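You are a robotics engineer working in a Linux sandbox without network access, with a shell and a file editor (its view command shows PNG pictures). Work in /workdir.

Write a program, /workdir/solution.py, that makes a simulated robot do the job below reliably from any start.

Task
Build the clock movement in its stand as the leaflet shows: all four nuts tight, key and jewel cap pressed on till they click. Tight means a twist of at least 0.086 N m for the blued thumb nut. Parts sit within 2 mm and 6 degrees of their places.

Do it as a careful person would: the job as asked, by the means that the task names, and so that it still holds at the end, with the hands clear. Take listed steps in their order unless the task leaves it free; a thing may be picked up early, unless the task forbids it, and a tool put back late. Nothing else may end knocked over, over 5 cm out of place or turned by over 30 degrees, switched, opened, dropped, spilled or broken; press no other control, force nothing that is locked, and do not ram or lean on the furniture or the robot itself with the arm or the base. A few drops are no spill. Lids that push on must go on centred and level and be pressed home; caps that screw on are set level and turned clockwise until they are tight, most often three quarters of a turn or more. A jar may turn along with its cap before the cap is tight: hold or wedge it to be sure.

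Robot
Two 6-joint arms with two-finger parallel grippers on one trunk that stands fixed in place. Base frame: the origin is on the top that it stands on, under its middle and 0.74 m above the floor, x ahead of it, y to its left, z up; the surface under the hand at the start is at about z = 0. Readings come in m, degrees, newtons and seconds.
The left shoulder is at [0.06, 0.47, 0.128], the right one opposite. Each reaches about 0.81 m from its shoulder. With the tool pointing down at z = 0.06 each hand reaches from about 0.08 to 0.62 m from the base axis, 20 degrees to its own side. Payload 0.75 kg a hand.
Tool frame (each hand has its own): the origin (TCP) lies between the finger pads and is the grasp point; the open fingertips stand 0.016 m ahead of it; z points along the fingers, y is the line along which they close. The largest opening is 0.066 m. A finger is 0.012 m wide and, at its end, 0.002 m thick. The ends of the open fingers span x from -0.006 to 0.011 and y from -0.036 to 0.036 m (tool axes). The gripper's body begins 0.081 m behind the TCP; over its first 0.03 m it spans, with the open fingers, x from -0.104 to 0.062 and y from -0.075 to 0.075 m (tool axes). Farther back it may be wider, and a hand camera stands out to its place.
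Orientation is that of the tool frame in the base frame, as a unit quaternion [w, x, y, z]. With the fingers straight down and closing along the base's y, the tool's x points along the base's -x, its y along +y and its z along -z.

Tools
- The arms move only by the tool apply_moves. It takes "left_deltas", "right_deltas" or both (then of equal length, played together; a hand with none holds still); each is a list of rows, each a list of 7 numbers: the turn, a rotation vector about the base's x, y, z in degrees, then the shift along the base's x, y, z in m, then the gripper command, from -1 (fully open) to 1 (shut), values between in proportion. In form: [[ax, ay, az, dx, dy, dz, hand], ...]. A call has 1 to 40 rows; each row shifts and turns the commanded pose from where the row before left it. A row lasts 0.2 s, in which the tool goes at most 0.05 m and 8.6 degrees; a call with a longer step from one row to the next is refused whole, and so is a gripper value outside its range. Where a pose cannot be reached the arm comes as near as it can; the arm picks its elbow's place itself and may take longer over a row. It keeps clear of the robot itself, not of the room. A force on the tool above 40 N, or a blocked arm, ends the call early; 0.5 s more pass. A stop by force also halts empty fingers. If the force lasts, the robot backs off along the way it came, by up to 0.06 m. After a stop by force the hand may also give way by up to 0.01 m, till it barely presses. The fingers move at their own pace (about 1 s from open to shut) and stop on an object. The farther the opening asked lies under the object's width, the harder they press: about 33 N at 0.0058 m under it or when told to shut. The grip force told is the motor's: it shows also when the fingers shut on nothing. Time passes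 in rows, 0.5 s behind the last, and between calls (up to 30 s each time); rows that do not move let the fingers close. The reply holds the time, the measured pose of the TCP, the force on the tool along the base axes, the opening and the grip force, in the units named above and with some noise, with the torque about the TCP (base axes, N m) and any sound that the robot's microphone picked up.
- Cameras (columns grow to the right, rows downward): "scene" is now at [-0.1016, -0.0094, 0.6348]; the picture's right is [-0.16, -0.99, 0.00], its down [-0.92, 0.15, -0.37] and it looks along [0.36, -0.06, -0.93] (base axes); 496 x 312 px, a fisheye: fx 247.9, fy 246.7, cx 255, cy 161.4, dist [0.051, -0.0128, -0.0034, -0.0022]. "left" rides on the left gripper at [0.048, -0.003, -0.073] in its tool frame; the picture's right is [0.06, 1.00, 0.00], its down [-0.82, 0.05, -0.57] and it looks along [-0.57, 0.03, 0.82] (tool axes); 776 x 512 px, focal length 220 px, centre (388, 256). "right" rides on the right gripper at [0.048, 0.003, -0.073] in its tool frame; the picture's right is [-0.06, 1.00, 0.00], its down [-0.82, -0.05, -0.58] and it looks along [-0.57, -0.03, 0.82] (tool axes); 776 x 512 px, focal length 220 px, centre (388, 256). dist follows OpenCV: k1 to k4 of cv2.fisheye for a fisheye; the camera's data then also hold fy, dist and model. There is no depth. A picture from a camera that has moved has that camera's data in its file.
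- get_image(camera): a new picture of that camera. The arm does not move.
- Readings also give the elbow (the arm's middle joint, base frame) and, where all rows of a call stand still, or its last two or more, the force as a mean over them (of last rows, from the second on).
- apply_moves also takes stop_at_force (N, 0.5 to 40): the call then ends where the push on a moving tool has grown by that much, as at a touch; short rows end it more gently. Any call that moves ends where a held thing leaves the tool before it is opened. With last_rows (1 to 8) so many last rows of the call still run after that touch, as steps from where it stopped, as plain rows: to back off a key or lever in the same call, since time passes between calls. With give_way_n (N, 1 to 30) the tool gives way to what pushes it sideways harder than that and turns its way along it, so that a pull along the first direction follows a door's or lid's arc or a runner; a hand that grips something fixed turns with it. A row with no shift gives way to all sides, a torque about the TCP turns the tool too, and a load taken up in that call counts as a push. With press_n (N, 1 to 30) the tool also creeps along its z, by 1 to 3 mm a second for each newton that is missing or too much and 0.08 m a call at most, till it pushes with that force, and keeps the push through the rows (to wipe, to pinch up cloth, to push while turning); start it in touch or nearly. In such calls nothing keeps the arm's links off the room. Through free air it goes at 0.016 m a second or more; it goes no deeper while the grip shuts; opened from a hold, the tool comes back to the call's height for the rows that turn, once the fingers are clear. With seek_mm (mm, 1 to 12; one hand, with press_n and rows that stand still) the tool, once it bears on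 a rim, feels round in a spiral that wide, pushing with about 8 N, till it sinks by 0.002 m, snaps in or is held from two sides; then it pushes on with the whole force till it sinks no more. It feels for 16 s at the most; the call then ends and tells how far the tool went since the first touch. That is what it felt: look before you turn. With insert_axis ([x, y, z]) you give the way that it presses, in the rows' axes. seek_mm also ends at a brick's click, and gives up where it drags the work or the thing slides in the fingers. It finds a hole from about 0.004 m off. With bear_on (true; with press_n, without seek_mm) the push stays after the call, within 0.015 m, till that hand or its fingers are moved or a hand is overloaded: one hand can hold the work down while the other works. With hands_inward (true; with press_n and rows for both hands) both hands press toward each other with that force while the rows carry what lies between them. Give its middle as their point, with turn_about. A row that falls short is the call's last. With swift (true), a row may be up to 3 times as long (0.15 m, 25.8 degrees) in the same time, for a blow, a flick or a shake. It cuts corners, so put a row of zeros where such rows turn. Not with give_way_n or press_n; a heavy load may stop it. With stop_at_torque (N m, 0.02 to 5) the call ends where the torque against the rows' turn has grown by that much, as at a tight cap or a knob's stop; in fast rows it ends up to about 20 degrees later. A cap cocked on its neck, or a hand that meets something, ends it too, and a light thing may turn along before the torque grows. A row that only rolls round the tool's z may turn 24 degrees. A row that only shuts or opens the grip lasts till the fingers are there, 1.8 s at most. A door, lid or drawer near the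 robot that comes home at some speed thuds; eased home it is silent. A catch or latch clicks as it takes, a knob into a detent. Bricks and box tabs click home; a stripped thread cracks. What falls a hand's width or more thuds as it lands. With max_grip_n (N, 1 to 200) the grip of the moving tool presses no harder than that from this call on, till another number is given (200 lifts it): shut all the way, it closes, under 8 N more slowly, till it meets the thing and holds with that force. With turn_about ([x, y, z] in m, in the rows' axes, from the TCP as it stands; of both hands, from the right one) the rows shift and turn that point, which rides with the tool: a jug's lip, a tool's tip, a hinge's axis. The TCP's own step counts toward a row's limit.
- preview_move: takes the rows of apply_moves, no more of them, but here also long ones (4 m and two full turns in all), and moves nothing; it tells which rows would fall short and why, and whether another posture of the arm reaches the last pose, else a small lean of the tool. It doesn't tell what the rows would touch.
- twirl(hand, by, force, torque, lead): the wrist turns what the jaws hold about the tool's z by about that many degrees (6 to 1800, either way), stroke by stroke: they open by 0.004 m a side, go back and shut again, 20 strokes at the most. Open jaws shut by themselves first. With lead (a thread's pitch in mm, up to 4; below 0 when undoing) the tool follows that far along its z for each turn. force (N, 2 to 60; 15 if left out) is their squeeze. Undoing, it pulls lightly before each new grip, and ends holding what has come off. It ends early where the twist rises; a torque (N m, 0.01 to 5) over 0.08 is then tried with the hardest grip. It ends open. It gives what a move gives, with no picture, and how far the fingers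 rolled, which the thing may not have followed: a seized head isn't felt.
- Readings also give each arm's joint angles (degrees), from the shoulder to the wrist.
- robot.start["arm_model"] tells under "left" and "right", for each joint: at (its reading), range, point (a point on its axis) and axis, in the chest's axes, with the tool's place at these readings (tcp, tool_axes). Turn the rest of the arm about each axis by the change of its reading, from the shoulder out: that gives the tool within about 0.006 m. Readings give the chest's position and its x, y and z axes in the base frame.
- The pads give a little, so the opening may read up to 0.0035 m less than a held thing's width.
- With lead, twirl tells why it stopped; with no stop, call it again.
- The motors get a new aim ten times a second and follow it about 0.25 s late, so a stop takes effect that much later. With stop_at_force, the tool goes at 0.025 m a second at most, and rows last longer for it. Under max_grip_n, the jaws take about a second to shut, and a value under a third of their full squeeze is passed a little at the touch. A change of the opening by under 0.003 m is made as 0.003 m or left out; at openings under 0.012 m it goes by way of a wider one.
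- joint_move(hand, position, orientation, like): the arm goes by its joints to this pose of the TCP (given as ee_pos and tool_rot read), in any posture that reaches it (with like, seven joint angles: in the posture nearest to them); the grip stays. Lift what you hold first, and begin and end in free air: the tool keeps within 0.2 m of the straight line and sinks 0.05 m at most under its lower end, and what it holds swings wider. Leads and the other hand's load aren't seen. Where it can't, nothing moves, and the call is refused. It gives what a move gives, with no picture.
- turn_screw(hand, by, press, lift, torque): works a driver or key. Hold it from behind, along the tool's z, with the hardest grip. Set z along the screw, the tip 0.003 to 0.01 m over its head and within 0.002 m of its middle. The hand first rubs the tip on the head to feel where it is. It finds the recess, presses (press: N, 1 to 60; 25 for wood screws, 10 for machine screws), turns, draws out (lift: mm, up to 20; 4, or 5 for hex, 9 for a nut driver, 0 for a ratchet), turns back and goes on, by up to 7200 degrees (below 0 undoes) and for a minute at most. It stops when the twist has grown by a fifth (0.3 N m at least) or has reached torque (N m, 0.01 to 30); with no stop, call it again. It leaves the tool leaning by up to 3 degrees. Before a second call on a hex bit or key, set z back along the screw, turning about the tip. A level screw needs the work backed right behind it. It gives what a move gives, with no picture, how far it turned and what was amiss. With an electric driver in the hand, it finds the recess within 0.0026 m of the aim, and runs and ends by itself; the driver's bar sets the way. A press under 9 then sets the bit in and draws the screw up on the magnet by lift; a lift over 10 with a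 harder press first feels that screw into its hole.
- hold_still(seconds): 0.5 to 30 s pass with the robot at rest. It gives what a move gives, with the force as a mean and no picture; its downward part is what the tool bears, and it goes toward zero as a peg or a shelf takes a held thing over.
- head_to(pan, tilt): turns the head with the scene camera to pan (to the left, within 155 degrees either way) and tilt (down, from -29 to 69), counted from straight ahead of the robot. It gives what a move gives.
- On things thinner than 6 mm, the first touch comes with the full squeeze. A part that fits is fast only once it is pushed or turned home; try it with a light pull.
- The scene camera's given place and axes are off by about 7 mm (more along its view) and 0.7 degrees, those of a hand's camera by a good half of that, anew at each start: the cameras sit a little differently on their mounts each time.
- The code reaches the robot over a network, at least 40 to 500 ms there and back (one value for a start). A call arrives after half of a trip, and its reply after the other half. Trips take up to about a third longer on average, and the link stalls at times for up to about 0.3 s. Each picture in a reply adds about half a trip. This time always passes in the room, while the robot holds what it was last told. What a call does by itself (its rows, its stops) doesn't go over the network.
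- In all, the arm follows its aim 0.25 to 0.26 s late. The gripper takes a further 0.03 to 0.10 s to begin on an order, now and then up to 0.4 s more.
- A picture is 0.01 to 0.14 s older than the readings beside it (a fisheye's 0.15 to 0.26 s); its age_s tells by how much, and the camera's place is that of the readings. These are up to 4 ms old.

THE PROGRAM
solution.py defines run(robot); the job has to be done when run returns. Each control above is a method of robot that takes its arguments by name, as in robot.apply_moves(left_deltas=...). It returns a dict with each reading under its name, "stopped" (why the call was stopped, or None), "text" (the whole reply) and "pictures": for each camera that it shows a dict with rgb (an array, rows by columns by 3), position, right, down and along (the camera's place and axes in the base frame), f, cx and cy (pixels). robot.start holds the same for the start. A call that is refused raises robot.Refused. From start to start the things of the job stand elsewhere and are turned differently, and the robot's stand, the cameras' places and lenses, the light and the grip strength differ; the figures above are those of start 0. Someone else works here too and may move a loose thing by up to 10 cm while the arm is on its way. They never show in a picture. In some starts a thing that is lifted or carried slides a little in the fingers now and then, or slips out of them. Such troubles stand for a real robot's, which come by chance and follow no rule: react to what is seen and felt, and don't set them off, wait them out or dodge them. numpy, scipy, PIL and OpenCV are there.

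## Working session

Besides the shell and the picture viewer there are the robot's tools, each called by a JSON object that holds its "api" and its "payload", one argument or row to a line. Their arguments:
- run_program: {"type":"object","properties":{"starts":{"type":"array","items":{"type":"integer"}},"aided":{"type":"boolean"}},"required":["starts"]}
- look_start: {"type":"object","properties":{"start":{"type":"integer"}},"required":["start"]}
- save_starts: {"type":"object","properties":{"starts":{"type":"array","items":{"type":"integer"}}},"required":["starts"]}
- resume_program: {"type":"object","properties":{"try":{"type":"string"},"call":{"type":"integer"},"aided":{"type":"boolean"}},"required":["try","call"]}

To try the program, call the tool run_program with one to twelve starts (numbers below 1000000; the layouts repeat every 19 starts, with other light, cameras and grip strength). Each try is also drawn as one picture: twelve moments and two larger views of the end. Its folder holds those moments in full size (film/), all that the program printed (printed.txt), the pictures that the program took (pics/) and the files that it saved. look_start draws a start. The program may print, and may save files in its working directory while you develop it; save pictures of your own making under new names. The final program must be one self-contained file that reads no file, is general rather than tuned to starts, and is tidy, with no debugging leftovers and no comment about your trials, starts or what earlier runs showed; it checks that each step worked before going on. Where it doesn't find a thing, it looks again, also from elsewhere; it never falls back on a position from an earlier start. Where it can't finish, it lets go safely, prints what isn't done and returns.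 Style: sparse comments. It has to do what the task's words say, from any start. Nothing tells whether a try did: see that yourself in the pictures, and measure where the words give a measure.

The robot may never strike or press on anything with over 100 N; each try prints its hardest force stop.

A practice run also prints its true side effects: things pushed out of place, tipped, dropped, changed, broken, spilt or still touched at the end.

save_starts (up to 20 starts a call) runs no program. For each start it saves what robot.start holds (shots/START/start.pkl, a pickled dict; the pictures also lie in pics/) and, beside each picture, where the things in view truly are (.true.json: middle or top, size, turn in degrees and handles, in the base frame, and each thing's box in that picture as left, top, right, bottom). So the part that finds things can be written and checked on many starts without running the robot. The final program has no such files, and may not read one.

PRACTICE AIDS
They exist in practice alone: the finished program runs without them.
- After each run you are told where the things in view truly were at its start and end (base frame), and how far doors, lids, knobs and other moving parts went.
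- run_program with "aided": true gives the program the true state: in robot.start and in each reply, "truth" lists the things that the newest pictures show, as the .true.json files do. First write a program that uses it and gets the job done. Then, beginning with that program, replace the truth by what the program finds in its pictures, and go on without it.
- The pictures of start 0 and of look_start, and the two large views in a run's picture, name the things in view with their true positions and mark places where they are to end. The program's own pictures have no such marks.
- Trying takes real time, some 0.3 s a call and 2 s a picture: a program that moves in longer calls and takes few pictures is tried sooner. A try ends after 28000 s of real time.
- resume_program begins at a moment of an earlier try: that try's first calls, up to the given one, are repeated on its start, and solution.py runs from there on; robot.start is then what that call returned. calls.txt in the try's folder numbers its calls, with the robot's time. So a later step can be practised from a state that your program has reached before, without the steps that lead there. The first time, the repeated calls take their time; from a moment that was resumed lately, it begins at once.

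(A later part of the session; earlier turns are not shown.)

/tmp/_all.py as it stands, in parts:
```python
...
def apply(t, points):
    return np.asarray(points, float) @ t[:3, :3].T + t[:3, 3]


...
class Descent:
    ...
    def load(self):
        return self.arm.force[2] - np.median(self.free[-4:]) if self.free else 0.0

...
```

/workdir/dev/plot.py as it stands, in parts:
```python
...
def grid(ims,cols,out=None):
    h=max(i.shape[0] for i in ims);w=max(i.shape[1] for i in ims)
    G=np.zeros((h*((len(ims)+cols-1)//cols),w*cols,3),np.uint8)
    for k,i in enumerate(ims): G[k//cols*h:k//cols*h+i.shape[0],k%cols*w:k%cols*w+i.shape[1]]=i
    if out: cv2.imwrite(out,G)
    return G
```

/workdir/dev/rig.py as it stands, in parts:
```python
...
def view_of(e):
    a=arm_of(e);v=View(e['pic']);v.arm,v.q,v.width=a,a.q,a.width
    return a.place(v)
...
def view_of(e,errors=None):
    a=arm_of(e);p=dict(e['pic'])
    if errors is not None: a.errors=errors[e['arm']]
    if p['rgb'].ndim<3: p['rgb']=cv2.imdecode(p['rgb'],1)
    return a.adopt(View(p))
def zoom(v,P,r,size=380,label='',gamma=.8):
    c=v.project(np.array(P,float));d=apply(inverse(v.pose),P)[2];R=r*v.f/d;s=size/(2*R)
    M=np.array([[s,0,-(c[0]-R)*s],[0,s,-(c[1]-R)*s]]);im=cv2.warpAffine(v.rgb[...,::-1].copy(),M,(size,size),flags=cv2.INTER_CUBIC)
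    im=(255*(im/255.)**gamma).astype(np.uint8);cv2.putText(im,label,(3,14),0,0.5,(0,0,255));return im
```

```bash
cd /workdir; cat src/i_scout.py; cat dev/rig.py dev/phys.py dev/load.py
```

```text
class Scout(Bench):
    """Finding the loose parts."""

    layout = None

    def viewpoint(self, arm, spot, height, swivel, above):
        away = spot - shoulder(arm.side)
        for pitch in (20, 32, 5, -10, 42) if norm(away[:2]) > 230 else (-10, -20, 5):
            tool = aimed(arm, spot, hand_axes(heading(away) + swivel, pitch), height / np.cos(np.radians(pitch)), 105)
            for lift in (0, 25, 50):
                lifted = shifted(tool, UP * lift)
                q = joints_for(arm.side, lifted, 585)
                if q is not None and q[4] > 15 and above(lifted) > 25 and lifted[2, 3] > 80:
                    return lifted
        return None

    def look_at(self, sights, height):
        """Takes a picture of each (spot, swivel of the hand) with the nearer arm that can."""
        above, poses, views = self.headroom(), {arm: [] for arm in self.arms}, []
        for spot, swivel in sights:
            for arm in sorted(self.arms, key=lambda arm: arm.side * spot[1]):
                tool = self.viewpoint(arm, spot * [1, 1, 0], height, swivel * arm.side, above)
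                if tool is not None:
                    poses[arm].append(tool)
                    break
        for arm in sorted(self.arms, key=lambda arm: abs(arm.tool[1, 3])):
            while poses[arm]:
                self.park(self.other(arm))
                nearest = np.argmin([norm(gap(tool, arm.tool)) for tool in poses[arm]])
                if self.travel(arm, poses[arm].pop(nearest), 125):
                    views.append(self.look(arm))
        return views

    def bench_sights(self, turn_no):
        """Spots all over the bench; each further round looks from elsewhere."""
        swivel, shift = ((0, 0), (50, 45), (-50, -35))[turn_no % 3]
        spots = [np.array([x, y, 0]) for x in np.linspace(85, self.plate[0, 3] + 205, 4) - max(shift, 0) * 0.5
                 for y in np.linspace(-420, 420, 8) + shift]
        spots = [spot for spot in spots if min(norm((spot - shoulder(side))[:2]) for side in (1, -1)) > 190]
        spots += [shoulder(side) + rot_z(side * angle)[:, 0] * 155 for side in (1, -1) for angle in (5, 38, 70, 100)]
        return [(spot, swivel) for spot in spots]

    def identify(self, layout, wanted):
        """Adds the wanted parts that the layout shows, after a closer look at the doubtful ones."""
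        wanted, spots = list(wanted), layout.spots()
        for _ in range(3):
            found = recognise(layout, wanted, spots)
            sure = [part for part in found if part.merit > SURE and part.usual]
            doubts = [part.middle * [1, 1, 0] for part in found if part not in sure]
            for view in self.look_at(itertools.product(doubts, (-35, 35)), 150):
                layout.add(view)
            for part in sure:
                wanted.remove(part.kind)
            closer = [part for part in recognise(layout, wanted, doubts, thorough=True) if part.merit > FAIR]
            note('identify', len(spots), len(sure), [(p.kind.name, p.middle.round(), round(p.tilt), round(p.merit, 2)) for p in found if p not in sure], '->',
                 [(p.kind.name, p.middle.round(), round(p.tilt), round(p.merit, 2)) for p in closer])
            for part in closer:
                wanted.remove(part.kind)
            for part in sure + closer:
                self.parts.append(part)
                layout.explain(part)
            if not wanted or not doubts:
                break
            spots = [spot for spot in layout.spots() if all(norm(spot - doubt) > 15 for doubt in doubts)]

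    def survey(self, wanted, turn_no, views=()):
        """Maps the whole bench and finds all the wanted parts anew."""
        layout = Layout([*views, *self.look_at(self.bench_sights(turn_no), 195)], self.plate)
        self.parts, self.ground = [], fine(np.maximum.reduce([layout.floor, layout.tall, FIXED]))
        self.identify(layout, wanted)
        self.ground, self.layout = layout.ground(), layout
        layout.views = []

    def search(self, wanted, near):
        """Looks for parts round a place, among the known ones."""
        sights = [(near, 0)] + [(near + rot_z(angle)[:, 0] * 85, swivel) for angle, swivel in zip(range(0, 360, 72), (30, -30) * 3)]
        layout = Layout(self.look_at(sights, 185), self.plate, self.layout)
        for part in self.parts:
            layout.explain(part)
        self.identify(layout, wanted)
import sys;sys.path.insert(0,'/workdir/dev')
from load import *
class Rig:
    def __init__(s,robot,known=True):
        s.robot=robot;s.arms=[Arm(robot,n,s.reply) for n in('right','left')];s.R,s.L=s.arms;s.log=[]
        if known:
            s.R.errors=np.array([0.85,0.38,-0.85,-2.78,1.11,2.94,0.06,-0.29,0.19,-0.95,2.92,6.75])
            s.L.errors=np.array([-1.3,-0.14,0.2,1.45,1.84,1.6,0.2,0.1,-0.22,-0.12,0.06,-1.54])
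    def reply(s,r):
        s.last=r
        for a in s.arms:a.take(r)
    def pic(s,a,tag=''):
        r=s.robot.get_image(camera=a.name);s.truth=r.get('truth')
        s.log.append(dict(tag=tag,arm=a.name,pic=r['pictures'][a.name],truth=r.get('truth'),state={b.name:dict(q=b.q,read=b.read,width=b.width,errors=b.errors.copy()) for b in s.arms}))
        v=View(r['pictures'][a.name]);v.arm,v.q,v.width=a,a.q,a.width
        return a.place(v)
    def save(s): pickle.dump(s.log,open('log.pkl','wb'))
class Fake:
    def __init__(s,name,st):
        s.a=Arm.__new__(Arm);a=s.a;a.name=name;a.side=1 if name=='right' else -1;a.bias=np.zeros(3);a.looks=0;a.__dict__.update(st)
def arm_of(e,name=None):
    name=name or e['arm'];return Fake(name,e['state'][name]).a
def view_of(e):
    a=arm_of(e);v=View(e['pic']);v.arm,v.q,v.width=a,a.q,a.width
    return a.place(v)
def aim(a,P,R,d,row=150):
    u=a.lens[:3,:3]@unit([0,(row-256)/220,1])
    return pose(R,np.array(P,float)-R@(a.lens[:3,3]+d*u))
LOG=[]
def record(b):
    """log every hand picture of a Bench"""
    def look(s):
        r=s.robot.get_image(camera=s.name);p=dict(r['pictures'][s.name]);b.truth=r.get('truth')
        v=s.adopt(View(p));p['rgb']=cv2.imencode('.png',p['rgb'][:400])[1]
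        LOG.append(dict(tag=getattr(b,'tag',''),arm=s.name,pic=p,truth=r.get('truth'),plate=b.plate.copy(),state={a.name:dict(q=a.q,read=a.read,width=a.width,errors=a.errors.copy()) for a in b.arms}))
        v.index=len(LOG)-1
        return v
    Arm.look=look
def save_log(extra=None): pickle.dump((LOG,extra),open('log.pkl','wb'))
def view_of(e,errors=None):
    a=arm_of(e);p=dict(e['pic'])
    if errors is not None: a.errors=errors[e['arm']]
    if p['rgb'].ndim<3: p['rgb']=cv2.imdecode(p['rgb'],1)
    return a.adopt(View(p))
def zoom(v,P,r,size=380,label='',gamma=.8):
    c=v.project(np.array(P,float));d=apply(inverse(v.pose),P)[2];R=r*v.f/d;s=size/(2*R)
    M=np.array([[s,0,-(c[0]-R)*s],[0,s,-(c[1]-R)*s]]);im=cv2.warpAffine(v.rgb[...,::-1].copy(),M,(size,size),flags=cv2.INTER_CUBIC)
    im=(255*(im/255.)**gamma).astype(np.uint8);cv2.putText(im,label,(3,14),0,0.5,(0,0,255));return im
from rig import *
NAMES={'spring barrel':BARREL,'large clock wheel':LARGE,'medium clock wheel':MEDIUM,'small clock wheel':SMALL,'escape wheel':ESCAPE,'pallet anchor':ANCHOR,'brass pillar':PILLAR,'cross bridge':CROSS,'straight bridge':STRAIGHT,'blued thumb nut':NUT,'balance wheel':BALANCE,'ratchet wheel':RATCHET,'jewel cap':CAP,'winding key':KEY}
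def true_pose(t):
    k=NAMES[t['name']];c=np.array(t['centre'])*1000
    R=rot_z(t['yaw'])@rot_x(t['tilt'] if t['tilt']>3 else 0);mid=(k.cloud.min(0)+k.cloud.max(0))/2
    return pose(R,c-R@mid)
def true_parts(things): return [Part(NAMES[t['name']],true_pose(t)) for t in things if t['name'] in NAMES]
def true_ground(things):
    H=np.zeros(MAP_SIZE,np.float32)
    for t in things:
        c=np.array(t['centre'])*1000;s=np.array(t['size'])*500;T=pose(rot_z(t['yaw']),(c[0],c[1],0))
        if 'board' in t['name'] or 'rest' in t['name'] or 'leaflet' in t['name']:
            P=np.array([(x,y,0) for x in np.arange(-s[0],s[0],.7) for y in np.arange(-s[1],s[1],.7)])
            P[:,2]=8 if 'leaflet' not in t['name'] else 265*(1-np.abs(P[:,1])/s[1]);stamp(H,apply(T,P))
    for c,r,h in (((0,0),45,600),((60,470),105,150),((60,-470),105,150)): stamp(H,lattice(r,1.)+[*c,h])
    return H
def calibrated(b,key):
    import os
    f=f'/workdir/dev/cal_{key}.pkl';C=b.calibration
    if os.path.exists(f):
        C.held=pickle.load(open(f,'rb'));C.plate=C.held[1];C.cover=C.held[2]
        for a in b.arms: a.errors=C.held[0][C.columns(a)].copy()
    else: b.calibrate();pickle.dump(C.held,open(f,'wb'))
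SHOTS=[]
def shot(v,items,label='',size=390):
    SHOTS.append(draw(v,items,size=size,label=label))
def flush(name='shots'):
    for i in range(0,len(SHOTS),16): grid(SHOTS[i:i+16],4,f'{name}{i//16}.png')
def told(arm): return ' | '.join(l for l in arm.text.split('\n') if not l.startswith(('left','right','chest','head','time')))
def seated_fit(b,arm,kind,seat,spin=0):
    v=b.look(arm);P=b.learn_from(v);S=b.seat_pose(seat,P)@pose(rot_z(spin));res=[]
    for h in np.arange(-2,seat[3]-seat[2]+1,2.):
        G=fit(kind.shape,[v],shifted(S,UP*h),spread([1,1,5],[.3,.3,1.5]),reaches=(2.5,2,1.5,1.5));res.append((G.score,h,G))
    G=max(res,key=lambda r:r[0])[2];print('  seated',P is not None,round(G.score,2),gap(inverse(S)@G.pose,np.eye(4)).round(1),'others',np.round([r[0] for r in res][::3],2))
    shot(v,[(kind.shape,G.pose)],kind.name);return G
def dev_job(robot,key,done=0):
    b=Hands(robot);record(b);calibrated(b,key)
    things=pickle.load(open(f'/workdir/runs/009_start{key}/log.pkl','rb'))[1];b.parts=true_parts(things);b.ground=true_ground(things)
    steps=[(k,s) for k in ORDER for s in k.seats]
    return b,steps
def choose(b,kind,seat):
    best=[]
    for part in b.parts:
        if part.kind is kind and part.seat is None:
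            room=b.room(part)
            P=plans(b.arms,kind,Site(part.squared(),room,60,part.cloud()),Site(shifted(b.seat_pose(seat),UP*2*bool(kind.crown)),room,70),kind.spins)
            if P: best.append((P[0].cost,part,P[0]))
    return min(best,key=lambda k:k[0])[1:]
def mark(b,part,seat):
    part.seat=seat;part.pose=b.seat_pose(seat);b.built=b.built.joined(part.kind.shape,seat[:3],.5*(part.kind in (CROSS,STRAIGHT,NUT)))
def resumed(robot,key,n):
    b=Hands(robot);record(b);calibrated(b,key)
    things=pickle.load(open(f'/workdir/runs/009_start{key}/log.pkl','rb'))[1];b.parts=true_parts(things);b.ground=true_ground(things)
    steps=[(k,s) for k in ORDER for s in k.seats]
    for kind,seat in steps[:n]: mark(b,choose(b,kind,seat)[0],seat)
    return b,steps[n:]
def quiet(*keep):
    import load
    load.note=lambda *w: print(*w) if w[0].strip() in keep else None
import glob,sys,pickle,time
from scipy.optimize import least_squares
sys.path.insert(0,'/workdir/dev')
_src=''.join(open(f).read()+'\n\n' for f in sorted(glob.glob('/workdir/src/*.py')))
open('/tmp/_all.py','w').write(_src)
exec(compile(_src,'/tmp/_all.py','exec'))
from plot import plot,grid
np.set_printoptions(precision=2,suppress=True,linewidth=200)
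def draw(view,items,scale=3,box=None,label='',reach=2,size=None):
    """items: list of (shape,pose)"""
    outs=[view.outline(s,w) for s,w in items]
    if box is None:
        uv=np.vstack([o[2] for o in outs])
        if len(uv)==0: uv=np.array([[388,200.]])
        lo=uv.min(0)-10;hi=uv.max(0)+10
        if size: c=(lo+hi)/2;r=(hi-lo).max()/2;lo,hi=c-r,c+r
        box=(*lo,*hi)
    x0,y0,x1,y1=[int(v) for v in box]
    if size: scale=size/max(x1-x0,y1-y0)
    M=np.array([[scale,0,-(x0-.5)*scale-.5],[0,scale,-(y0-.5)*scale-.5]],float)
    im=cv2.warpAffine(view.rgb[...,::-1].copy(),M,(int((x1-x0)*scale),int((y1-y0)*scale)),flags=cv2.INTER_CUBIC)
    for (s,w),(keep,_,uv,n,wt) in zip(items,outs):
        if not len(keep): continue
        off,cl=view.nearest_edges(uv,n,s.rows[keep,11],reach)
        for p,o,c in zip(uv,off,cl):
            q=(M[:,:2]@p+M[:,2])
            cv2.circle(im,(int(q[0]*16),int(q[1]*16)),16,(0,255,0) if abs(o)<.8 and c>.4 else (255,0,255),-1,cv2.LINE_AA,4)
    cv2.putText(im,label,(3,14),0,0.5,(0,0,0),3);cv2.putText(im,label,(3,14),0,0.5,(0,255,255));return im
def calibrate(build,g,views,poses,free,rounds=4,prior=None,lens=False,reach=2.0,verbose=True,sig=2.0):
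    g=dict(g);g0=dict(g);poses=list(poses)
    for it in range(rounds):
        S=build(g);V=[build({**g,k:g[k]+1e-4}) for k in free];n=len(free)+2*lens
        H=np.eye(n)/sig**2;b=np.zeros(n);b[:len(free)]=[(g0[k]-g[k])/sig**2 for k in free];sc=[]
        if lens:H[-2,-2]=H[-1,-1]=1e-3
        for i,v in enumerate(views):
            pr=prior(i) if prior else (None,None)
            F=fit(S,[v],poses[i],pr[0],pr[1],reaches=(reach+.5,reach,1.5));poses[i]=w=F.pose;sc.append(F.score)
            keep,pts,uv,nm,wt=v.outline(S,w);off,cl=v.nearest_edges(uv,nm,S.rows[keep,11],reach)
            tc=inverse(v.pose)@w;eye=inverse(tc)[:3,3]
            Jg=[((v.pixels(apply(tc,s.seen_from(eye)[0][keep]))-uv)*nm).sum(1)/1e-4 for s in V]
            if lens: d=(uv-v.centre);Jg+=[(d*nm).sum(1)/v.f,(d*nm).sum(1)*(d**2).sum(1)/v.f**2/100]
            P=S.seen_from(eye)[0][keep]
            Jp=[((v.project(apply(nudged(w,e*1e-4),P))-uv)*nm).sum(1)/1e-4 for e in np.eye(6)]
            Jg=np.array(Jg).T;Jp=np.array(Jp).T;W=wt*cl/(1+(off/(.35*reach))**2)
            A=Jp.T@(Jp*W[:,None])+(pr[0] if pr[0] is not None else np.eye(6)*1e-4);B=Jp.T@(Jg*W[:,None]);K=np.linalg.solve(A,B)
            gp=Jp.T@(W*off)-(pr[0]@gap(w,pr[1]) if pr[0] is not None else 0)
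            H+=Jg.T@(Jg*W[:,None])-B.T@K;b+=Jg.T@(W*off)-K.T@gp
        d=np.linalg.solve(H,b)
        for k,e in zip(free,d): g[k]+=e
    sd=np.sqrt(np.diag(np.linalg.inv(H)))
    if verbose: print(' '.join(f'{k}={g[k]:.2f}({s:.2f})' for k,s in zip(free,sd)),'lens' if lens else '',d[len(free):],'score',np.round(sc,2))
    return g,poses
```

{"api": "run_program", "payload": {
  "starts": [6,7]
}}

```text
start 6: the program ran to its end; ended at 1009 s after 701 calls; force stops 0; side effects: none; picture: runs/026_start6/film.png
truly, at the start (base frame, m): spring barrel middle [0.13, 0.078, 0.01], turned 97.0 degrees; large clock wheel middle [0.189, 0.347, 0.019], turned -147.0 degrees; medium clock wheel middle [0.385, 0.195, 0.027], turned 103.0 degrees; small clock wheel middle [0.192, 0.188, 0.019], turned -75.0 degrees; escape wheel middle [0.437, 0.308, 0.019], turned -173.0 degrees; pallet anchor middle [0.451, 0.102, 0.019], turned 8.0 degrees; brass pillar middle [0.191, -0.201, 0.027], turned 103.0 degrees; brass pillar middle [0.516, -0.23, 0.019], turned -1.0 degrees; brass pillar middle [0.317, -0.135, 0.019], turned -55.0 degrees; brass pillar middle [0.404, -0.3, 0.019], turned 13.0 degrees; straight bridge middle [0.447, 0.036, 0.02], turned -95.0 degrees; cross bridge middle [0.438, -0.061, 0.021], turned -95.0 degrees; ratchet wheel middle [0.358, 0.011, 0.004], turned -97.0 degrees; balance wheel middle [0.477, 0.18, 0.005], turned 83.0 degrees; blued thumb nut middle [0.477, -0.168, 0.006], turned -55.0 degrees; blued thumb nut middle [0.23, -0.293, 0.014], turned -10.0 degrees
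truly, at the end (base frame, m): spring barrel middle [0.29, 0.049, 0.034], turned 128.0 degrees; large clock wheel middle [0.29, 0.022, 0.043], turned 131.0 degrees; medium clock wheel middle [0.29, -0.003, 0.043], turned 97.0 degrees; small clock wheel middle [0.29, -0.025, 0.043], turned -82.0 degrees; escape wheel middle [0.29, -0.044, 0.043], turned 179.0 degrees; pallet anchor middle [0.295, -0.064, 0.044], turned 168.0 degrees; brass pillar middle [0.191, -0.201, 0.027], turned 103.0 degrees; brass pillar middle [0.516, -0.23, 0.019], turned -1.0 degrees; brass pillar middle [0.317, -0.135, 0.019], turned -55.0 degrees; brass pillar middle [0.404, -0.3, 0.019], turned 13.0 degrees; straight bridge middle [0.447, 0.036, 0.02], turned -95.0 degrees; cross bridge middle [0.438, -0.061, 0.021], turned -95.0 degrees; ratchet wheel middle [0.358, 0.011, 0.004], turned -97.0 degrees; balance wheel middle [0.477, 0.18, 0.005], turned 83.0 degrees; blued thumb nut middle [0.477, -0.168, 0.006], turned -55.0 degrees; blued thumb nut middle [0.23, -0.293, 0.014], turned -10.0 degrees
Stopped: the pallet anchor does not go home. Not done: pallet anchor, pillar, pillar, pillar, pillar, cross bridge, straight bridge, thumb nut, thumb nut, thumb nut, thumb nut, balance wheel, ratchet wheel, jewel cap, winding key.
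real 495 s 114 pics

start 7: the program ran to its end; ended at 1536 s after 823 calls; force stops 0; side effects: none; picture: runs/026_start7/film.png
truly, at the start (base frame, m): spring barrel middle [0.256, 0.256, 0.01], turned 57.0 degrees; large clock wheel middle [0.401, 0.186, 0.027], turned -6.0 degrees; medium clock wheel middle [0.186, -0.161, 0.019], turned -106.0 degrees; small clock wheel middle [0.456, 0.025, 0.019], turned -145.0 degrees; escape wheel middle [0.175, -0.022, 0.019], turned -163.0 degrees; pallet anchor middle [0.383, 0.261, 0.019], turned -36.0 degrees; brass pillar middle [0.171, 0.028, 0.019], turned 29.0 degrees; brass pillar middle [0.374, -0.273, 0.019], turned 3.0 degrees; straight bridge middle [0.423, -0.074, 0.02], turned -98.0 degrees; cross bridge middle [0.41, -0.169, 0.021], turned -98.0 degrees; ratchet wheel middle [0.327, 0.034, 0.012], turned -10.0 degrees; balance wheel middle [0.131, 0.101, 0.005], turned 3.0 degrees; blued thumb nut middle [0.41, -0.355, 0.006], turned 129.0 degrees; blued thumb nut middle [0.408, -0.315, 0.006], turned -4.0 degrees; blued thumb nut middle [0.226, -0.452, 0.006], turned -19.0 degrees; winding key middle [0.241, 0.056, 0.013], turned -151.0 degrees
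truly, at the end (base frame, m): spring barrel middle [0.29, -0.051, 0.034], turned 86.0 degrees; large clock wheel middle [0.29, -0.078, 0.043], turned -56.0 degrees; medium clock wheel middle [0.29, -0.103, 0.043], turned -122.0 degrees; small clock wheel middle [0.29, -0.109, 0.065], turned -115.0 degrees; escape wheel middle [0.175, -0.022, 0.019], turned -163.0 degrees; pallet anchor middle [0.383, 0.261, 0.019], turned -36.0 degrees; brass pillar middle [0.156, -0.215, 0.019], turned -173.0 degrees; brass pillar middle [0.171, 0.028, 0.019], turned 29.0 degrees; brass pillar middle [0.066, -0.195, 0.019], turned -32.0 degrees; brass pillar middle [0.374, -0.273, 0.019], turned 3.0 degrees; straight bridge middle [0.423, -0.074, 0.02], turned -98.0 degrees; cross bridge middle [0.41, -0.169, 0.021], turned -98.0 degrees; ratchet wheel middle [0.327, 0.034, 0.012], turned -10.0 degrees; balance wheel middle [0.131, 0.101, 0.005], turned 3.0 degrees; blued thumb nut middle [0.41, -0.355, 0.006], turned 129.0 degrees; blued thumb nut middle [0.408, -0.315, 0.006], turned -4.0 degrees
Trying again: the small wheel is not on its pin.
Stopped: the small wheel was not found. Not done: small wheel, escape wheel, pallet anchor, pillar, pillar, pillar, pillar, cross bridge, straight bridge, thumb nut, thumb nut, thumb nut, thumb nut, balance wheel, ratchet wheel, jewel cap, winding key.
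real 850 s 216 pics
```

```bash
cd /workdir; cut -c1-220 runs/026_start6/notes.txt | grep -v peck | tail -90
```

```text
[245s 71p]    sight 0.69 [-0.1  0.  -0.   0.   0.   0.4]
[246s 71p]    reach [ 0.2  0.1  0.2  0.6  0.3 -0.3] -0.1
[249s 72p]    follow 0.65 [-0.2 -0.1  0.1  0.1 -0.2  0.1]
[251s 73p]    follow 0.61 [ 0.   0.1 -0.   0.1 -0.  -0. ]
[256s 74p]    follow 0.62 [ 0.1  0.2 -0.   0.1 -0.   0. ]
[260s 74p]    lower [ 0.4 -0.1 39.3] 0.5 [ 1.7 -4.8  3.3]
[261s 74p]    lower [ 0.2  0.3 34.9] 1.7 [-0.5 -0.1  4.5]
[262s 74p]    lower [ 0.3  0.2 28.2] 1.8 [ 1.4 -1.4  4.6]
[263s 74p]    lower [ 0.4  0.1 21. ] 1.5 [ 1.9 -1.3  4.3]
[264s 74p]    lower [ 0.3 -0.1 14.1] 1.7 [ 1.3 -1.4  4.5]
[265s 74p]    lower [ 0.3 -0.1  8.2] 2.1 [ 0.1 -0.8  4.9]
[266s 74p]    lower [ 0.1 -0.2  0.9] 4.1 [ 1.  -0.6  6.9]
[267s 74p]    lower [ 0.3 -0.2  0.8] 9.0 [ 1.6 -3.7 11.8]
[268s 74p]    lower [ 0.4 -0.1  0.9] 8.8 [-1.6  4.8 11.6]
[269s 74p]    lower [1.2 0.2 0.7] 12.4 [ 1.  -2.  15.2]
[273s 75p]    inspect 0.64 0.58 [ 0.1 -0.3  0.   0.  -0.2  0.5] [0.64 0.63 0.18 0.16 0.15 0.13]
[273s 75p] small wheel at [190. 188.  20.] tilt 0 left 300 10 cost 0.6 direct
[275s 76p]    sight 0.75 [-0.1  0.1 -0.  -0.  -0.4 -0.4]
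[277s 77p]    sight 0.74 [-0.1  0.1  0.   0.  -0.1 -0. ]
[279s 77p]    reach [-0.1  0.2 -0.5 -0.7 -0.3  0.2] -0.6
[282s 78p]    follow 0.67 [ 0.4 -0.  -0.1 -0.1  0.2 -0.2]
[285s 79p]    follow 0.64 [-0.1 -0.1  0.  -0.   0.  -0.1]
[288s 80p]    follow 0.64 [-0.1  0.1  0.   0.   0.  -0. ]
[295s 80p]    lower [-0.1 -0.2 38.5] 1.1 [ 2.6 -6.5  3.6]
[296s 80p]    lower [ 0.3 -0.1 32.3] 0.7 [ 0.7 -3.2  3.2]
[297s 80p]    lower [ 0.3 -0.4 27.4] 0.2 [ 3.  -5.7  2.7]
[297s 80p]    lower [ 0.6 -0.3 23.4] 3.2 [-0.3 -0.8  5.7]
[299s 80p]    lower [ 0.5 -0.1 16.7] 2.3 [-0.2  0.1  4.8]
[300s 80p]    lower [ 0.5 -0.3  8.9] 1.9 [-1.   0.9  4.4]
[301s 80p]    lower [ 0.5 -0.4  2.9] 3.0 [ 0.  -0.6  5.5]
[302s 80p]    lower [ 0.7 -0.2  0.5] 4.4 [-3.3  6.   6.9]
[303s 80p]    lower [ 1.3 -0.   0.5] 7.7 [-2.4  2.9 10.2]
[304s 80p]    lower [1.4 0.2 0.7] 11.8 [ 0.7 -1.1 14.3]
[309s 81p]    inspect 0.67 0.58 [ 0.1 -0.2  0.   0.1 -0.   1. ] [0.67 0.66 0.22 0.17 0.15 0.13]
[309s 81p] escape wheel at [436. 307.  19.] tilt 0 left 315 20 cost 0.9 direct
[311s 82p]    sight 0.64 [-0.1 -0.1  0.   0.3 -0.1 -0.1]
[313s 83p]    sight 0.58 [-0.1 -0.1  0.   0.5 -0.6 -1.3]
[314s 83p]    reach [ 0.  -0.2  0.   0.  -0.2  0.6] 0.2
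[317s 84p]    follow 0.64 [ 0.4 -0.2 -0.4 -0.8  1.5 -0.9]
[320s 85p]    follow 0.68 [-0.3 -0.2  0.2 -0.   0.2 -0. ]
[324s 86p]    follow 0.63 [-0.1 -0.1  0.1 -0.   0.  -0. ]
[330s 86p]    lower [ 0.4 -0.1 37.8] -2.7 [-0.5  0.   1.1]
[331s 86p]    lower [ 0.1 -0.4 33.3] -0.1 [ 2.3 -4.4  3.7]
[332s 86p]    lower [ 0.  -0.1 28.8] -0.4 [ 0.8 -1.9  3.4]
[334s 86p]    lower [ 0.  -0.  22.9] 2.7 [-0.3 -0.8  6.5]
[335s 86p]    lower [ 0.1  0.  16. ] 1.5 [0.6 1.  5.3]
[336s 86p]    lower [-0.1 -0.1  6.3] 0.4 [-0.9  0.7  4.2]
[337s 86p]    lower [0.1 0.  1.3] 3.6 [ 1.  -2.3  7.4]
[338s 86p]    lower [0.1 0.1 1.3] 6.9 [-0.1 -1.9 10.7]
[339s 86p]    lower [0.1 0.1 1.3] 8.7 [-0.5  2.7 12.5]
[340s 86p]    lower [0.4 0.3 1.3] 12.6 [-0.3  0.2 16.4]
[344s 87p]    inspect 0.62 0.56 [ 0.3 -0.7  0.  -0.1 -0.   1.3] [0.62 0.34 0.22 0.19 0.15 0.15]
[355s 89p]    reach [-0.1  0.1  0.   0.4 -0.1  2.3] -0.3
[363s 89p]    adjust 1.3 0.0 [ 0.5  0.3 -0.5  0.2  0.9 -0.1]
[367s 90p]    inspect 0.45 0.57 [0.7 0.3 0.  0.1 0.  1. ] [0.45 0.27 0.21 0.2  0.17 0.17]
[367s 90p] pallet anchor at [454. 101.  19.] tilt 0 left 15 20 cost 1.2 direct
[371s 91p]    sight 0.74 [ 0.   0.1  0.6  0.1 -0.2 -0.7]
[372s 92p]    sight 0.75 [-0.   0.1 -0.4 -0.1 -0.1  0.2]
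[373s 92p]    reach [-0.3 -0.4  0.1  0.1 -0.2  1.4] -2.5
[375s 93p]    follow 0.6 [ 0.   1.4  0.6 -3.8  0.6  2.8]
[379s 94p]    follow 0.58 [-0.3  0.   0.3  0.   0.2  0. ]
[381s 95p]    follow 0.59 [-0. -0.  0. -0.  0.  0.]
[388s 95p]    lower [ 0.7 -0.2 51.1] 2.5 [ 4.2 -8.8  2.8]
[389s 95p]    lower [ 0.7 -0.2 45.7] 3.3 [ 3.8 -8.6  3.6]
[390s 95p]    lower [ 0.5 -0.1 41.5] -0.5 [-3.5  8.5 -0.2]
[391s 95p]    lower [ 0.7 -0.1 37.5] 4.3 [ 0.6 -2.3  4.6]
[392s 95p]    lower [ 0.9  0.1 30.5] 4.2 [ 1.5 -3.6  4.5]
[393s 95p]    lower [ 1.7 -0.1 24.4] 5.1 [ 1.7 -4.4  5.4]
[394s 95p]    lower [ 1.7 -0.  16.2] 4.1 [ 0.5 -2.1  4.4]
[395s 95p]    lower [ 2.1  0.1 11.4] 9.1 [ 2.4 -6.2  9.4]
[399s 96p]    inspect 0.32 0.72 [  0.6  -0.7 -27.3  -0.1  -0.1  18.4] [0.32 0.27 0.26 0.22 0.21 0.21]
[403s 97p]    inspect 0.42 0.72 [ -0.2   0.9 -13.9   0.   -0.2  13.4] [0.42 0.42 0.42 0.42 0.41 0.4 ]
[408s 99p]    reach [-0.2 -0.  -0.1  0.  -0.6  0.6] 0.4
[415s 99p]    adjust 13.4 -13.9 [ 0.1 -0.  13.7  0.9  0.7 -0.6]
[419s 100p]    inspect 0.42 0.69 [ 0.3  1.1 -7.9  0.  -0.3 14.1] [0.42 0.42 0.42 0.41 0.41 0.4 ]
[424s 102p]    reach [-0.3  0.1  0.1 -0.5  0.2 -0.2] -0.2
[430s 102p]    adjust 14.1 -7.9 [-0.  -0.   7.7  0.5  0.3 -6.9]
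[435s 103p]    inspect 0.28 0.67 [ 0.4  0.7 17.8  0.1 -0.1  8.4] [0.28 0.28 0.28 0.27 0.27 0.27]
[438s 104p]    inspect 0.44 0.7 [ 0.2  0.4 24.7 -0.  -0.1  7.9] [0.44 0.42 0.4  0.4  0.4  0.39]
[444s 106p]    reach [ 0.2 -0.1 -0.2  0.7 -0.2  0.7] -1.9
[451s 106p]    adjust 7.9 24.7 [  0.5  -0.1 -24.4   0.4   1.8  -0.8]
[456s 107p]    inspect 0.35 0.68 [ 0.6  1.  14.2  0.1 -0.2  4.1] [0.35 0.35 0.35 0.34 0.34 0.33]
[459s 108p]    inspect 0.38 0.69 [ 0.3  0.7 22.5  0.1 -0.1  3.2] [0.38 0.38 0.36 0.36 0.36 0.36]
[465s 110p]    reach [ 0.2 -0.1 -0.2  0.4  0.7  1.7] -3.6
[472s 110p]    adjust 3.2 22.5 [  0.5  -0.4 -22.2   0.8   1.6  -0.7]
[476s 111p]    inspect 0.3 0.65 [-0.2  0.3 15.   0.  -0.   2.1] [0.3  0.3  0.29 0.29 0.29 0.29]
[480s 112p]    inspect 0.38 0.69 [ 0.   0.8 25.5 -0.  -0.2  3.2] [0.38 0.37 0.35 0.35 0.35 0.35]
[485s 114p]    reach [ 0.2 -0.  -0.2  0.7 -0.4  1.8] -1.8
[492s 114p]    adjust 3.2 25.5 [  0.3  -0.2 -25.3   0.8   1.   -0.5]
[494s 114p] PRINT Stopped: the pallet anchor does not go home. Not done: pallet anchor, pillar, pillar, pillar, pillar, cross bridge, straight bridge, thumb nut, thumb nut, thumb nut, thumb nut, balance wheel, ratchet wh
```

```bash
cd /workdir; cut -c1-220 runs/026_start7/notes.txt | tail -75
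```

```text
[323s 78p]    peck 1.3 [-0.1 -0.1  0.1  0.5 -0.2 -0. ] -0.1
[323s 78p]    peck 2.3 [-0.1 -0.1  0.1  0.3 -0.1 -0. ] 1.2
[324s 78p]    peck 3.8 [-0.1 -0.1  0.1  0.2 -0.1 -0. ] -0.5
[324s 78p]    lower [-0.2 -0.2 39.3] -0.5 [0.5 1.4 4. ]
[325s 78p]    lower [-0.2 -0.2 31.5] 0.4 [-0.3  0.   4.9]
[326s 78p]    lower [-0.2 -0.3 23.9] 0.9 [0.7 1.4 5.4]
[327s 78p]    lower [-0.2 -0.1 17.6] 0.7 [1.2 0.5 5.2]
[328s 78p]    lower [-0.  -0.3 10.2] -0.5 [-0.1  1.3  4. ]
[329s 78p]    lower [-0.  -0.1  2.2] 0.9 [0.6 0.9 5.4]
[330s 78p]    lower [-0.   0.   0.8] 2.8 [0.7 0.9 7.3]
[331s 78p]    lower [-0.   0.1  0.7] 5.4 [0.1 1.  9.9]
[332s 78p]    lower [-0.4  0.3  0.7] 8.3 [ 0.9  0.9 12.8]
[332s 78p]    lower [-0.9  0.6  0.2] 9.4 [-0.1  0.3 13.9]
[336s 79p]    inspect 0.72 0.58 [ 0.3 -0.1  0.   0.   0.   0.2] [0.72 0.71 0.21 0.18 0.18 0.18]
[337s 79p] small wheel at [451.  28.  19.] tilt 0 right 45 32 cost 1.8 direct
[339s 80p]    sight 0.78 [ 0.  -0.   0.  -1.1 -0.2 -0.3]
[340s 81p]    sight 0.71 [-0.   0.  -0.  -0.1 -0.3  0.4]
[342s 81p]    reach [-0.2  0.1  0.1 -0.1 -0.4 -0.3] 0.0
[345s 82p]    follow 0.67 [-0.1 -0.8  0.1 -0.   0.  -0. ]
[350s 83p]    follow 0.58 [ 0.1 -0.2 -0.1 -0.  -0.1  0. ]
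[353s 84p]    follow 0.59 [-0.1  0.1  0.1  0.   0.   0. ]
[354s 84p]    peck -3.8 [ 0.1  0.1 -0.2 -0.1 -0.2 -0. ] 0.1
[355s 84p]    peck -1.6 [ 0.2 -0.  -0.3 -0.2 -0.  -0. ] -0.5
[355s 84p]    peck -0.8 [-0.3  0.1 -0.4  0.3 -0.8  0. ] -0.2
[356s 84p]    peck -0.8 [-0.2 -0.  -0.2  0.2 -0.8  0. ] 0.5
[356s 84p]    peck -0.7 [-0.2 -0.  -0.2  0.2 -0.8  0. ] 0.8
[357s 84p]    peck -0.7 [-0.3 -0.1  0.2  0.  -0.7  0. ] -1.8
[358s 84p]    peck -0.7 [-0.4 -0.1  0.2 -0.3 -0.9  0. ] 2.0
[358s 84p]    peck -0.7 [-0.4  0.   0.3 -0.3 -0.9  0. ] 2.8
[359s 84p]    peck -0.6 [-0.1  0.1  0.2 -0.1 -0.6  0. ] 1.5
[360s 84p]    peck -0.6 [-0.2  0.1  0.3 -0.3 -0.6  0. ] 3.4
[360s 84p]    peck -0.5 [-0.2  0.4 -0.  -0.1 -0.5  0. ] 2.2
[361s 84p]    peck -0.5 [-0.3  0.4 -0.3 -0.3 -0.6  0. ] 6.6
[362s 84p]    peck -0.4 [-0.3 -0.   0.4 -0.7 -0.8  0. ] 6.2
[362s 84p]    peck -0.3 [-0.3  0.2  0.1 -0.9 -0.9  0. ] 7.8
[365s 85p]    follow 0.53 [-0.  -0.3  0.  -0.2  0.1 -0.2]
[371s 86p]    follow 0.56 [ 0.2 -0.3 -0.3 -0.1 -0.3 -0.1]
[371s 86p]    peck -4.4 [ 0.2 -0.1  0.1 -0.1  0.2 -0. ] 0.5
[372s 86p]    peck -3.8 [-0.1  0.   0.2 -1.3 -0.3  0. ] 1.1
[372s 86p]    peck -3.8 [-0.1 -0.   0.3 -1.4 -0.5  0. ] 1.5
[373s 86p]    peck -3.6 [-0.1 -0.   0.3 -1.6 -0.5  0. ] 2.7
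[373s 86p]    peck -4.0 [-0.4  0.2 -0.3 -0.5 -1.4  0. ] 1.6
[373s 86p]    peck -3.0 [-0.2  0.  -0.1 -0.4 -0.6  0. ] 0.0
[374s 86p]    peck -2.1 [-0.1  0.3  0.1 -0.8 -0.2  0. ] 1.1
[374s 86p]    peck -1.8 [-0.1  0.2  0.1 -0.9  0.1  0. ] -1.4
[375s 86p]    peck -1.4 [ 0.   0.1  0.1  0.2 -0.1 -0. ] -1.7
[375s 86p]    peck -1.3 [ 0.   0.1  0.1  0.3 -0.1 -0. ] -1.3
[376s 86p]    peck 0.2 [ 0.  -0.   0.1  0.6 -0.4 -0. ] -0.7
[376s 86p]    peck 1.2 [ 0.  -0.2 -0.1  0.5 -0.3  0. ] 1.1
[376s 86p]    peck 2.4 [ 0.   0.1 -0.4  0.7 -0.   0. ] 1.9
[377s 86p]    peck 3.0 [ 0.   0.1 -0.4  0.5 -0.  -0. ] 2.5
[377s 86p]    peck 4.2 [-0.1 -0.1 -0.1 -0.8 -0.5  0. ] 1.6
[377s 86p]    lower [-0.5  0.8 38.9] 1.6 [0.6 1.3 4.1]
[378s 86p]    lower [-0.1  0.9 32.1] 2.2 [1.8 0.6 4.7]
[379s 86p]    lower [-1.2  0.7 25.1] 2.7 [1.2 1.2 5.2]
[380s 86p]    lower [-3.7  2.1 24.7] 10.0 [ 0.6  1.3 12.5]
[383s 87p]    inspect 0.32 0.59 [ 0.5 -0.3  0.1  0.  -0.2 20.1] [0.32 0.29 0.28 0.27 0.25 0.23]
[385s 88p]    inspect 0.25 0.62 [ 0.3 -0.2  0.  -0.1 -0.  41.7] [0.25 0.22 0.22 0.21 0.19 0.19]
[387s 89p]    inspect 0.2 0.62 [-0.4 -0.1 -0.1  0.   0.1 31. ] [0.2  0.2  0.19 0.19 0.18 0.18]
[390s 90p]    inspect 0.15 0.63 [ 0.3  0.4 -0.   0.  -0.  33. ] [0.15 0.15 0.13 0.12 0.12 0.11]
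[390s 90p] PRINT Trying again: the small wheel is not on its pin.
[393s 92p]    inspect 0.18 0.63 [-0.8 -0.6 -0.  -0.   0.2 27.7] [0.18 0.17 0.16 0.15 0.14 0.14]
[395s 93p]    inspect 0.28 0.62 [ 0.5 -0.4  0.1  0.1  0.  35.9] [0.28 0.25 0.2  0.19 0.19 0.19]
[397s 94p]    inspect 0.22 0.62 [ 0.1  1.1  0.2 -0.   0.1 33.4] [0.22 0.19 0.18 0.17 0.17 0.17]
[399s 95p]    inspect 0.15 0.63 [ 0.3  0.5 -0.  -0.   0.  32.6] [0.15 0.14 0.14 0.13 0.12 0.11]
[412s 101p] identify 21 0 [] -> []
[509s 137p] identify 52 14 [('winding key', array([236.,  56.,  12.]), 91, np.float64(0.36))] -> []
[538s 139p] identify 48 0 [('winding key', array([236.,  57.,  12.]), 90, np.float64(0.34))] -> [('winding key', array([236.,  57.,  13.]), 90, np.float64(0.41))]
[550s 139p] identify 51 0 [] -> []
[671s 178p] identify 43 15 [('winding key', array([236.,  57.,  14.]), 90, np.float64(0.48)), ('small wheel', array([452., 485.,  21.]), 171, np.float64(0.23))] -> [('winding key', array([236.,  57.,  13.]), 90, np.float
[683s 178p] identify 40 0 [] -> []
[803s 214p] identify 49 15 [('winding key', array([236.,  57.,  13.]), 91, np.float64(0.29))] -> []
[832s 216p] identify 42 0 [('winding key', array([236.,  57.,  14.]), 90, np.float64(0.33))] -> [('winding key', array([236.,  57.,  13.]), 90, np.float64(0.41))]
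[842s 216p] identify 47 0 [] -> []
[846s 216p] PRINT Stopped: the small wheel was not found. Not done: small wheel, escape wheel, pallet anchor, pillar, pillar, pillar, pillar, cross bridge, straight bridge, thumb nut, thumb nut, thumb nut, thumb nut, bal
```

View /workdir/runs/026_start7/film.png

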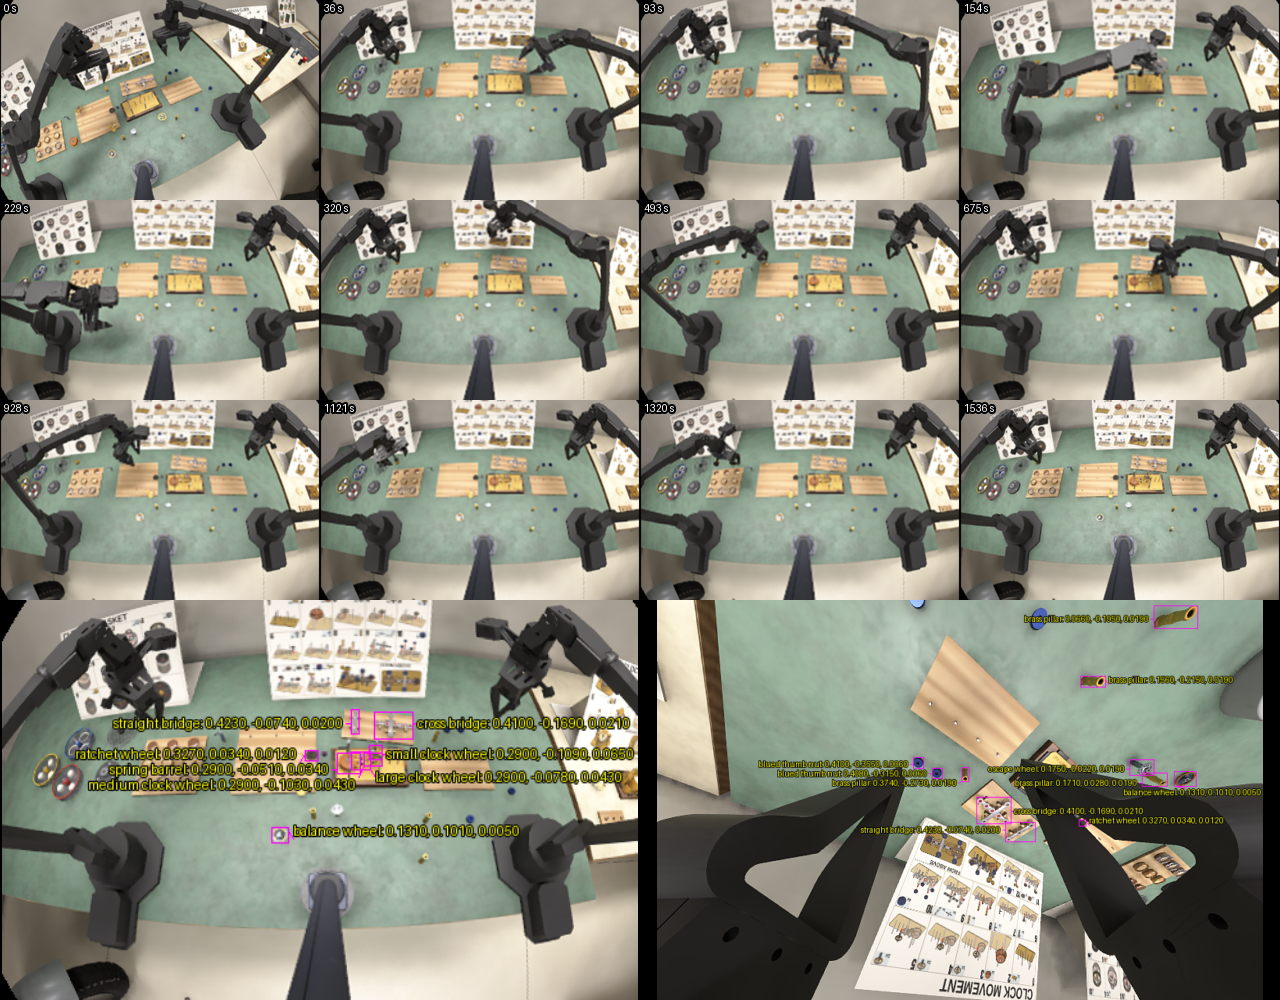

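```bash
cd /workdir; ls runs/026_start7 runs/026_start7/pics | head -30; cat show.py; cut -c1-200 runs/026_start7/notes.txt | head -40;  cut -c1-200 runs/026_start6/notes.txt | grep -A22 'pallet anchor at'
```

```text
runs/026_start7:
calls.txt
film
film.png
log.pkl
notes.txt
pics
printed.txt
solution.py
state.pkl

runs/026_start7/pics:
000_left.json
000_left.png
000_right.json
000_right.png
000_scene.json
000_scene.png
003_right.json
003_right.png
006_right.json
006_right.png
010_left.json
010_left.png
012_left.json
012_left.png
014_scene.json
014_scene.png
018_right.json
018_right.png
import sys
from PIL import Image
# usage: show.py out scale cols rot [crop=l,t,r,b] files...
out=sys.argv[1];sc=float(sys.argv[2]);cols=int(sys.argv[3]);rot=int(sys.argv[4]);fs=sys.argv[5:];crop=None
if fs[0].startswith('crop='): crop=tuple(map(int,fs[0][5:].split(',')));fs=fs[1:]
from PIL import ImageDraw
ims=[]
for f in fs:
    m=Image.open(f).convert('RGB')
    if crop: m=m.crop(crop)
    if rot: m=m.rotate(rot,expand=True)
    m=m.resize((int(m.width*sc),int(m.height*sc)),Image.LANCZOS)
    ImageDraw.Draw(m).text((2,2),f.split('/')[-1][:-4],fill=(255,255,0))
    ims.append(m)
w=max(m.width for m in ims);h=max(m.height for m in ims)
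W=Image.new('RGB',(w*cols,h*((len(ims)+cols-1)//cols)))
for i,m in enumerate(ims): W.paste(m,((i%cols)*w,(i//cols)*h))
W.save(out)
[210s 59p] identify 51 19 [('winding key', array([236.,  57.,  14.]), 90, np.float64(0.29))] -> []
[230s 61p] identify 37 0 [('winding key', array([236.,  57.,  13.]), 90, np.float64(0.33))] -> [('winding key', array([236.,  57.,  12.]), 90, np.float64(0.42))]
[237s 61p] spring barrel at [252. 257.   9.] tilt 0 left 300 10 cost 1.0 direct
[241s 62p]    sight 0.77 [ 0.1  0.1 -0.  -0.8 -0.1  0.4]
[242s 63p]    sight 0.72 [ 0.1  0.2  0.1 -0.2  0.  -0.1]
[245s 63p]    reach [-0.1 -0.2 -0.1  0.4 -0.2  0.9] -0.4
[247s 64p]    follow 0.71 [ 0.1  1.  -0.   0.  -0.1  0.1]
[251s 65p]    follow 0.64 [ 0.1  0.3 -0.   0.1 -0.  -0. ]
[253s 66p]    follow 0.67 [ 0.1  0.  -0.   0.  -0.  -0. ]
[254s 66p]    peck -3.2 [ 0.  -0.   0.1  0.2  0.3 -0. ] 0.1
[254s 66p]    peck -2.4 [ 0.1 -0.2  0.1 -0.4 -0.4  0. ] -0.4
[255s 66p]    peck 0.2 [ 0.1 -0.2  0.1 -0.2 -0.3  0. ] 0.0
[255s 66p]    peck 0.0 [ 0.3 -0.1 -0.  -0.3 -0.1  0. ] -0.1
[255s 66p]    peck -0.4 [ 0.3  0.4 -0.1 -1.8  0.1  0. ] 0.6
[256s 66p]    peck 0.1 [ 0.2  0.1 -0.2 -0.6  0.2  0. ] -1.3
[256s 66p]    peck 0.1 [ 0.3  0.1 -0.2 -0.3  0.1  0. ] -0.8
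[257s 66p]    peck 2.5 [ 0.1  0.1 -0.  -0.2 -0.7  0. ] 0.9
[258s 66p]    peck 3.8 [ 0.2  0.  -0.   0.4 -0.1 -0. ] 1.2
[258s 66p]    lower [-0.1 -0.4 58.2] 1.2 [  7.8 -18.5   2. ]
[258s 66p]    lower [-0.1 -0.4 53. ] 0.9 [  5.8 -16.6   1.7]
[259s 66p]    lower [-0.  -0.7 46. ] 1.2 [  5.8 -14.    2. ]
[260s 66p]    lower [-0.2 -0.3 42.2] 2.8 [  4.9 -12.2   3.6]
[261s 66p]    lower [ 0.1 -0.5 38.8] -2.4 [-1.8  5.8 -1.6]
[262s 66p]    lower [ 0.1 -0.7 32.8] 3.1 [ 4.4 -9.6  3.9]
[263s 66p]    lower [ 0.2 -0.7 29.1] 2.9 [ 1.2 -3.4  3.7]
[264s 66p]    lower [ 0.5 -0.5 22.9] 4.1 [ 2.8 -6.1  4.9]
[265s 66p]    lower [ 0.2 -0.6 17.6] 6.0 [ 1.  -2.9  6.8]
[266s 66p]    lower [ 0.4 -0.7  9.5] 3.9 [ 1.7 -2.4  4.7]
[267s 66p]    lower [ 0.4 -0.9  1.7] 2.5 [ 0.1 -2.9  3.3]
[267s 66p]    lower [ 0.4 -0.6 -0.2] 3.5 [ 1.8 -2.6  4.3]
[271s 67p]    inspect 0.68 0.68 [-0.6  0.3 -0.   0.3 -0.  -0.5] [0.68 0.68 0.26 0.23 0.22 0.18]
[271s 67p] large wheel at [396. 188.  26.] tilt 0 left 315 20 cost 1.4 direct
[273s 68p]    sight 0.76 [-0.2  0.1  0.  -0.2 -0.5 -0.4]
[275s 69p]    sight 0.66 [-0.   0.2 -0.1 -0.2 -0.   0.5]
[277s 69p]    reach [-0.3 -0.3 -0.1  0.6  0.3  0.7] -0.3
[280s 70p]    follow 0.63 [ 0.2 -0.5 -0.1  0.1  0.1  0.1]
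[283s 71p]    follow 0.62 [-0.1  0.   0.1  0.1  0.1 -0.1]
[288s 72p]    follow 0.64 [-0.1  0.2  0.   0.1  0.   0. ]
[289s 72p]    peck -3.1 [-0.1 -0.1 -0.2  0.1 -0.5 -0. ] -0.6
[289s 72p]    peck -0.1 [-0.1  0.1  0.2  0.2 -0.8 -0. ] -0.3
[367s 90p] pallet anchor at [454. 101.  19.] tilt 0 left 15 20 cost 1.2 direct
[371s 91p]    sight 0.74 [ 0.   0.1  0.6  0.1 -0.2 -0.7]
[372s 92p]    sight 0.75 [-0.   0.1 -0.4 -0.1 -0.1  0.2]
[373s 92p]    reach [-0.3 -0.4  0.1  0.1 -0.2  1.4] -2.5
[375s 93p]    follow 0.6 [ 0.   1.4  0.6 -3.8  0.6  2.8]
[379s 94p]    follow 0.58 [-0.3  0.   0.3  0.   0.2  0. ]
[381s 95p]    follow 0.59 [-0. -0.  0. -0.  0.  0.]
[386s 95p]    peck -1.6 [-0.3 -0.1 -0.1 -0.4 -0.2 -0. ] -3.3
[386s 95p]    peck -0.8 [-0.3 -0.1 -0.1 -0.5 -0.1 -0. ] 0.1
[387s 95p]    peck 1.5 [ 0.3  0.3 -0.  -1.2  1.3  0.1] 2.4
[387s 95p]    peck 2.9 [ 0.1  0.3  0.1 -0.3  1.2  0. ] 4.8
[388s 95p]    peck 6.6 [0.1 0.1 0.  0.3 0.6 0. ] 2.5
[388s 95p]    lower [ 0.7 -0.2 51.1] 2.5 [ 4.2 -8.8  2.8]
[389s 95p]    lower [ 0.7 -0.2 45.7] 3.3 [ 3.8 -8.6  3.6]
[390s 95p]    lower [ 0.5 -0.1 41.5] -0.5 [-3.5  8.5 -0.2]
[391s 95p]    lower [ 0.7 -0.1 37.5] 4.3 [ 0.6 -2.3  4.6]
[392s 95p]    lower [ 0.9  0.1 30.5] 4.2 [ 1.5 -3.6  4.5]
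[393s 95p]    lower [ 1.7 -0.1 24.4] 5.1 [ 1.7 -4.4  5.4]
[394s 95p]    lower [ 1.7 -0.  16.2] 4.1 [ 0.5 -2.1  4.4]
[395s 95p]    lower [ 2.1  0.1 11.4] 9.1 [ 2.4 -6.2  9.4]
[399s 96p]    inspect 0.32 0.72 [  0.6  -0.7 -27.3  -0.1  -0.1  18.4] [0.32 0.27 0.26 0.22 0.21 0.21]
[403s 97p]    inspect 0.42 0.72 [ -0.2   0.9 -13.9   0.   -0.2  13.4] [0.42 0.42 0.42 0.42 0.41 0.4 ]
[408s 99p]    reach [-0.2 -0.  -0.1  0.  -0.6  0.6] 0.4
```

```bash
cd /workdir; cat > dev/vw.py <<'E'
from phys import *
def logof(run): return pickle.load(open(f'/workdir/runs/{run}/log.pkl','rb'))[0]
if __name__=='__main__':
    L=logof(sys.argv[1]);r=float(sys.argv[2]);ims=[]
    for n in sys.argv[3:]:
        e=L[int(n)-1];v=view_of(e);P=apply(v.arm.tool,[3,0,15+r*.35]);ims.append(zoom(v,P,r,420,n))
    grid(ims,3,'/workdir/v/a.png')
E
python dev/vw.py 026_start7 50 82 83 84 85 86 87
```

```text
(no output)
```

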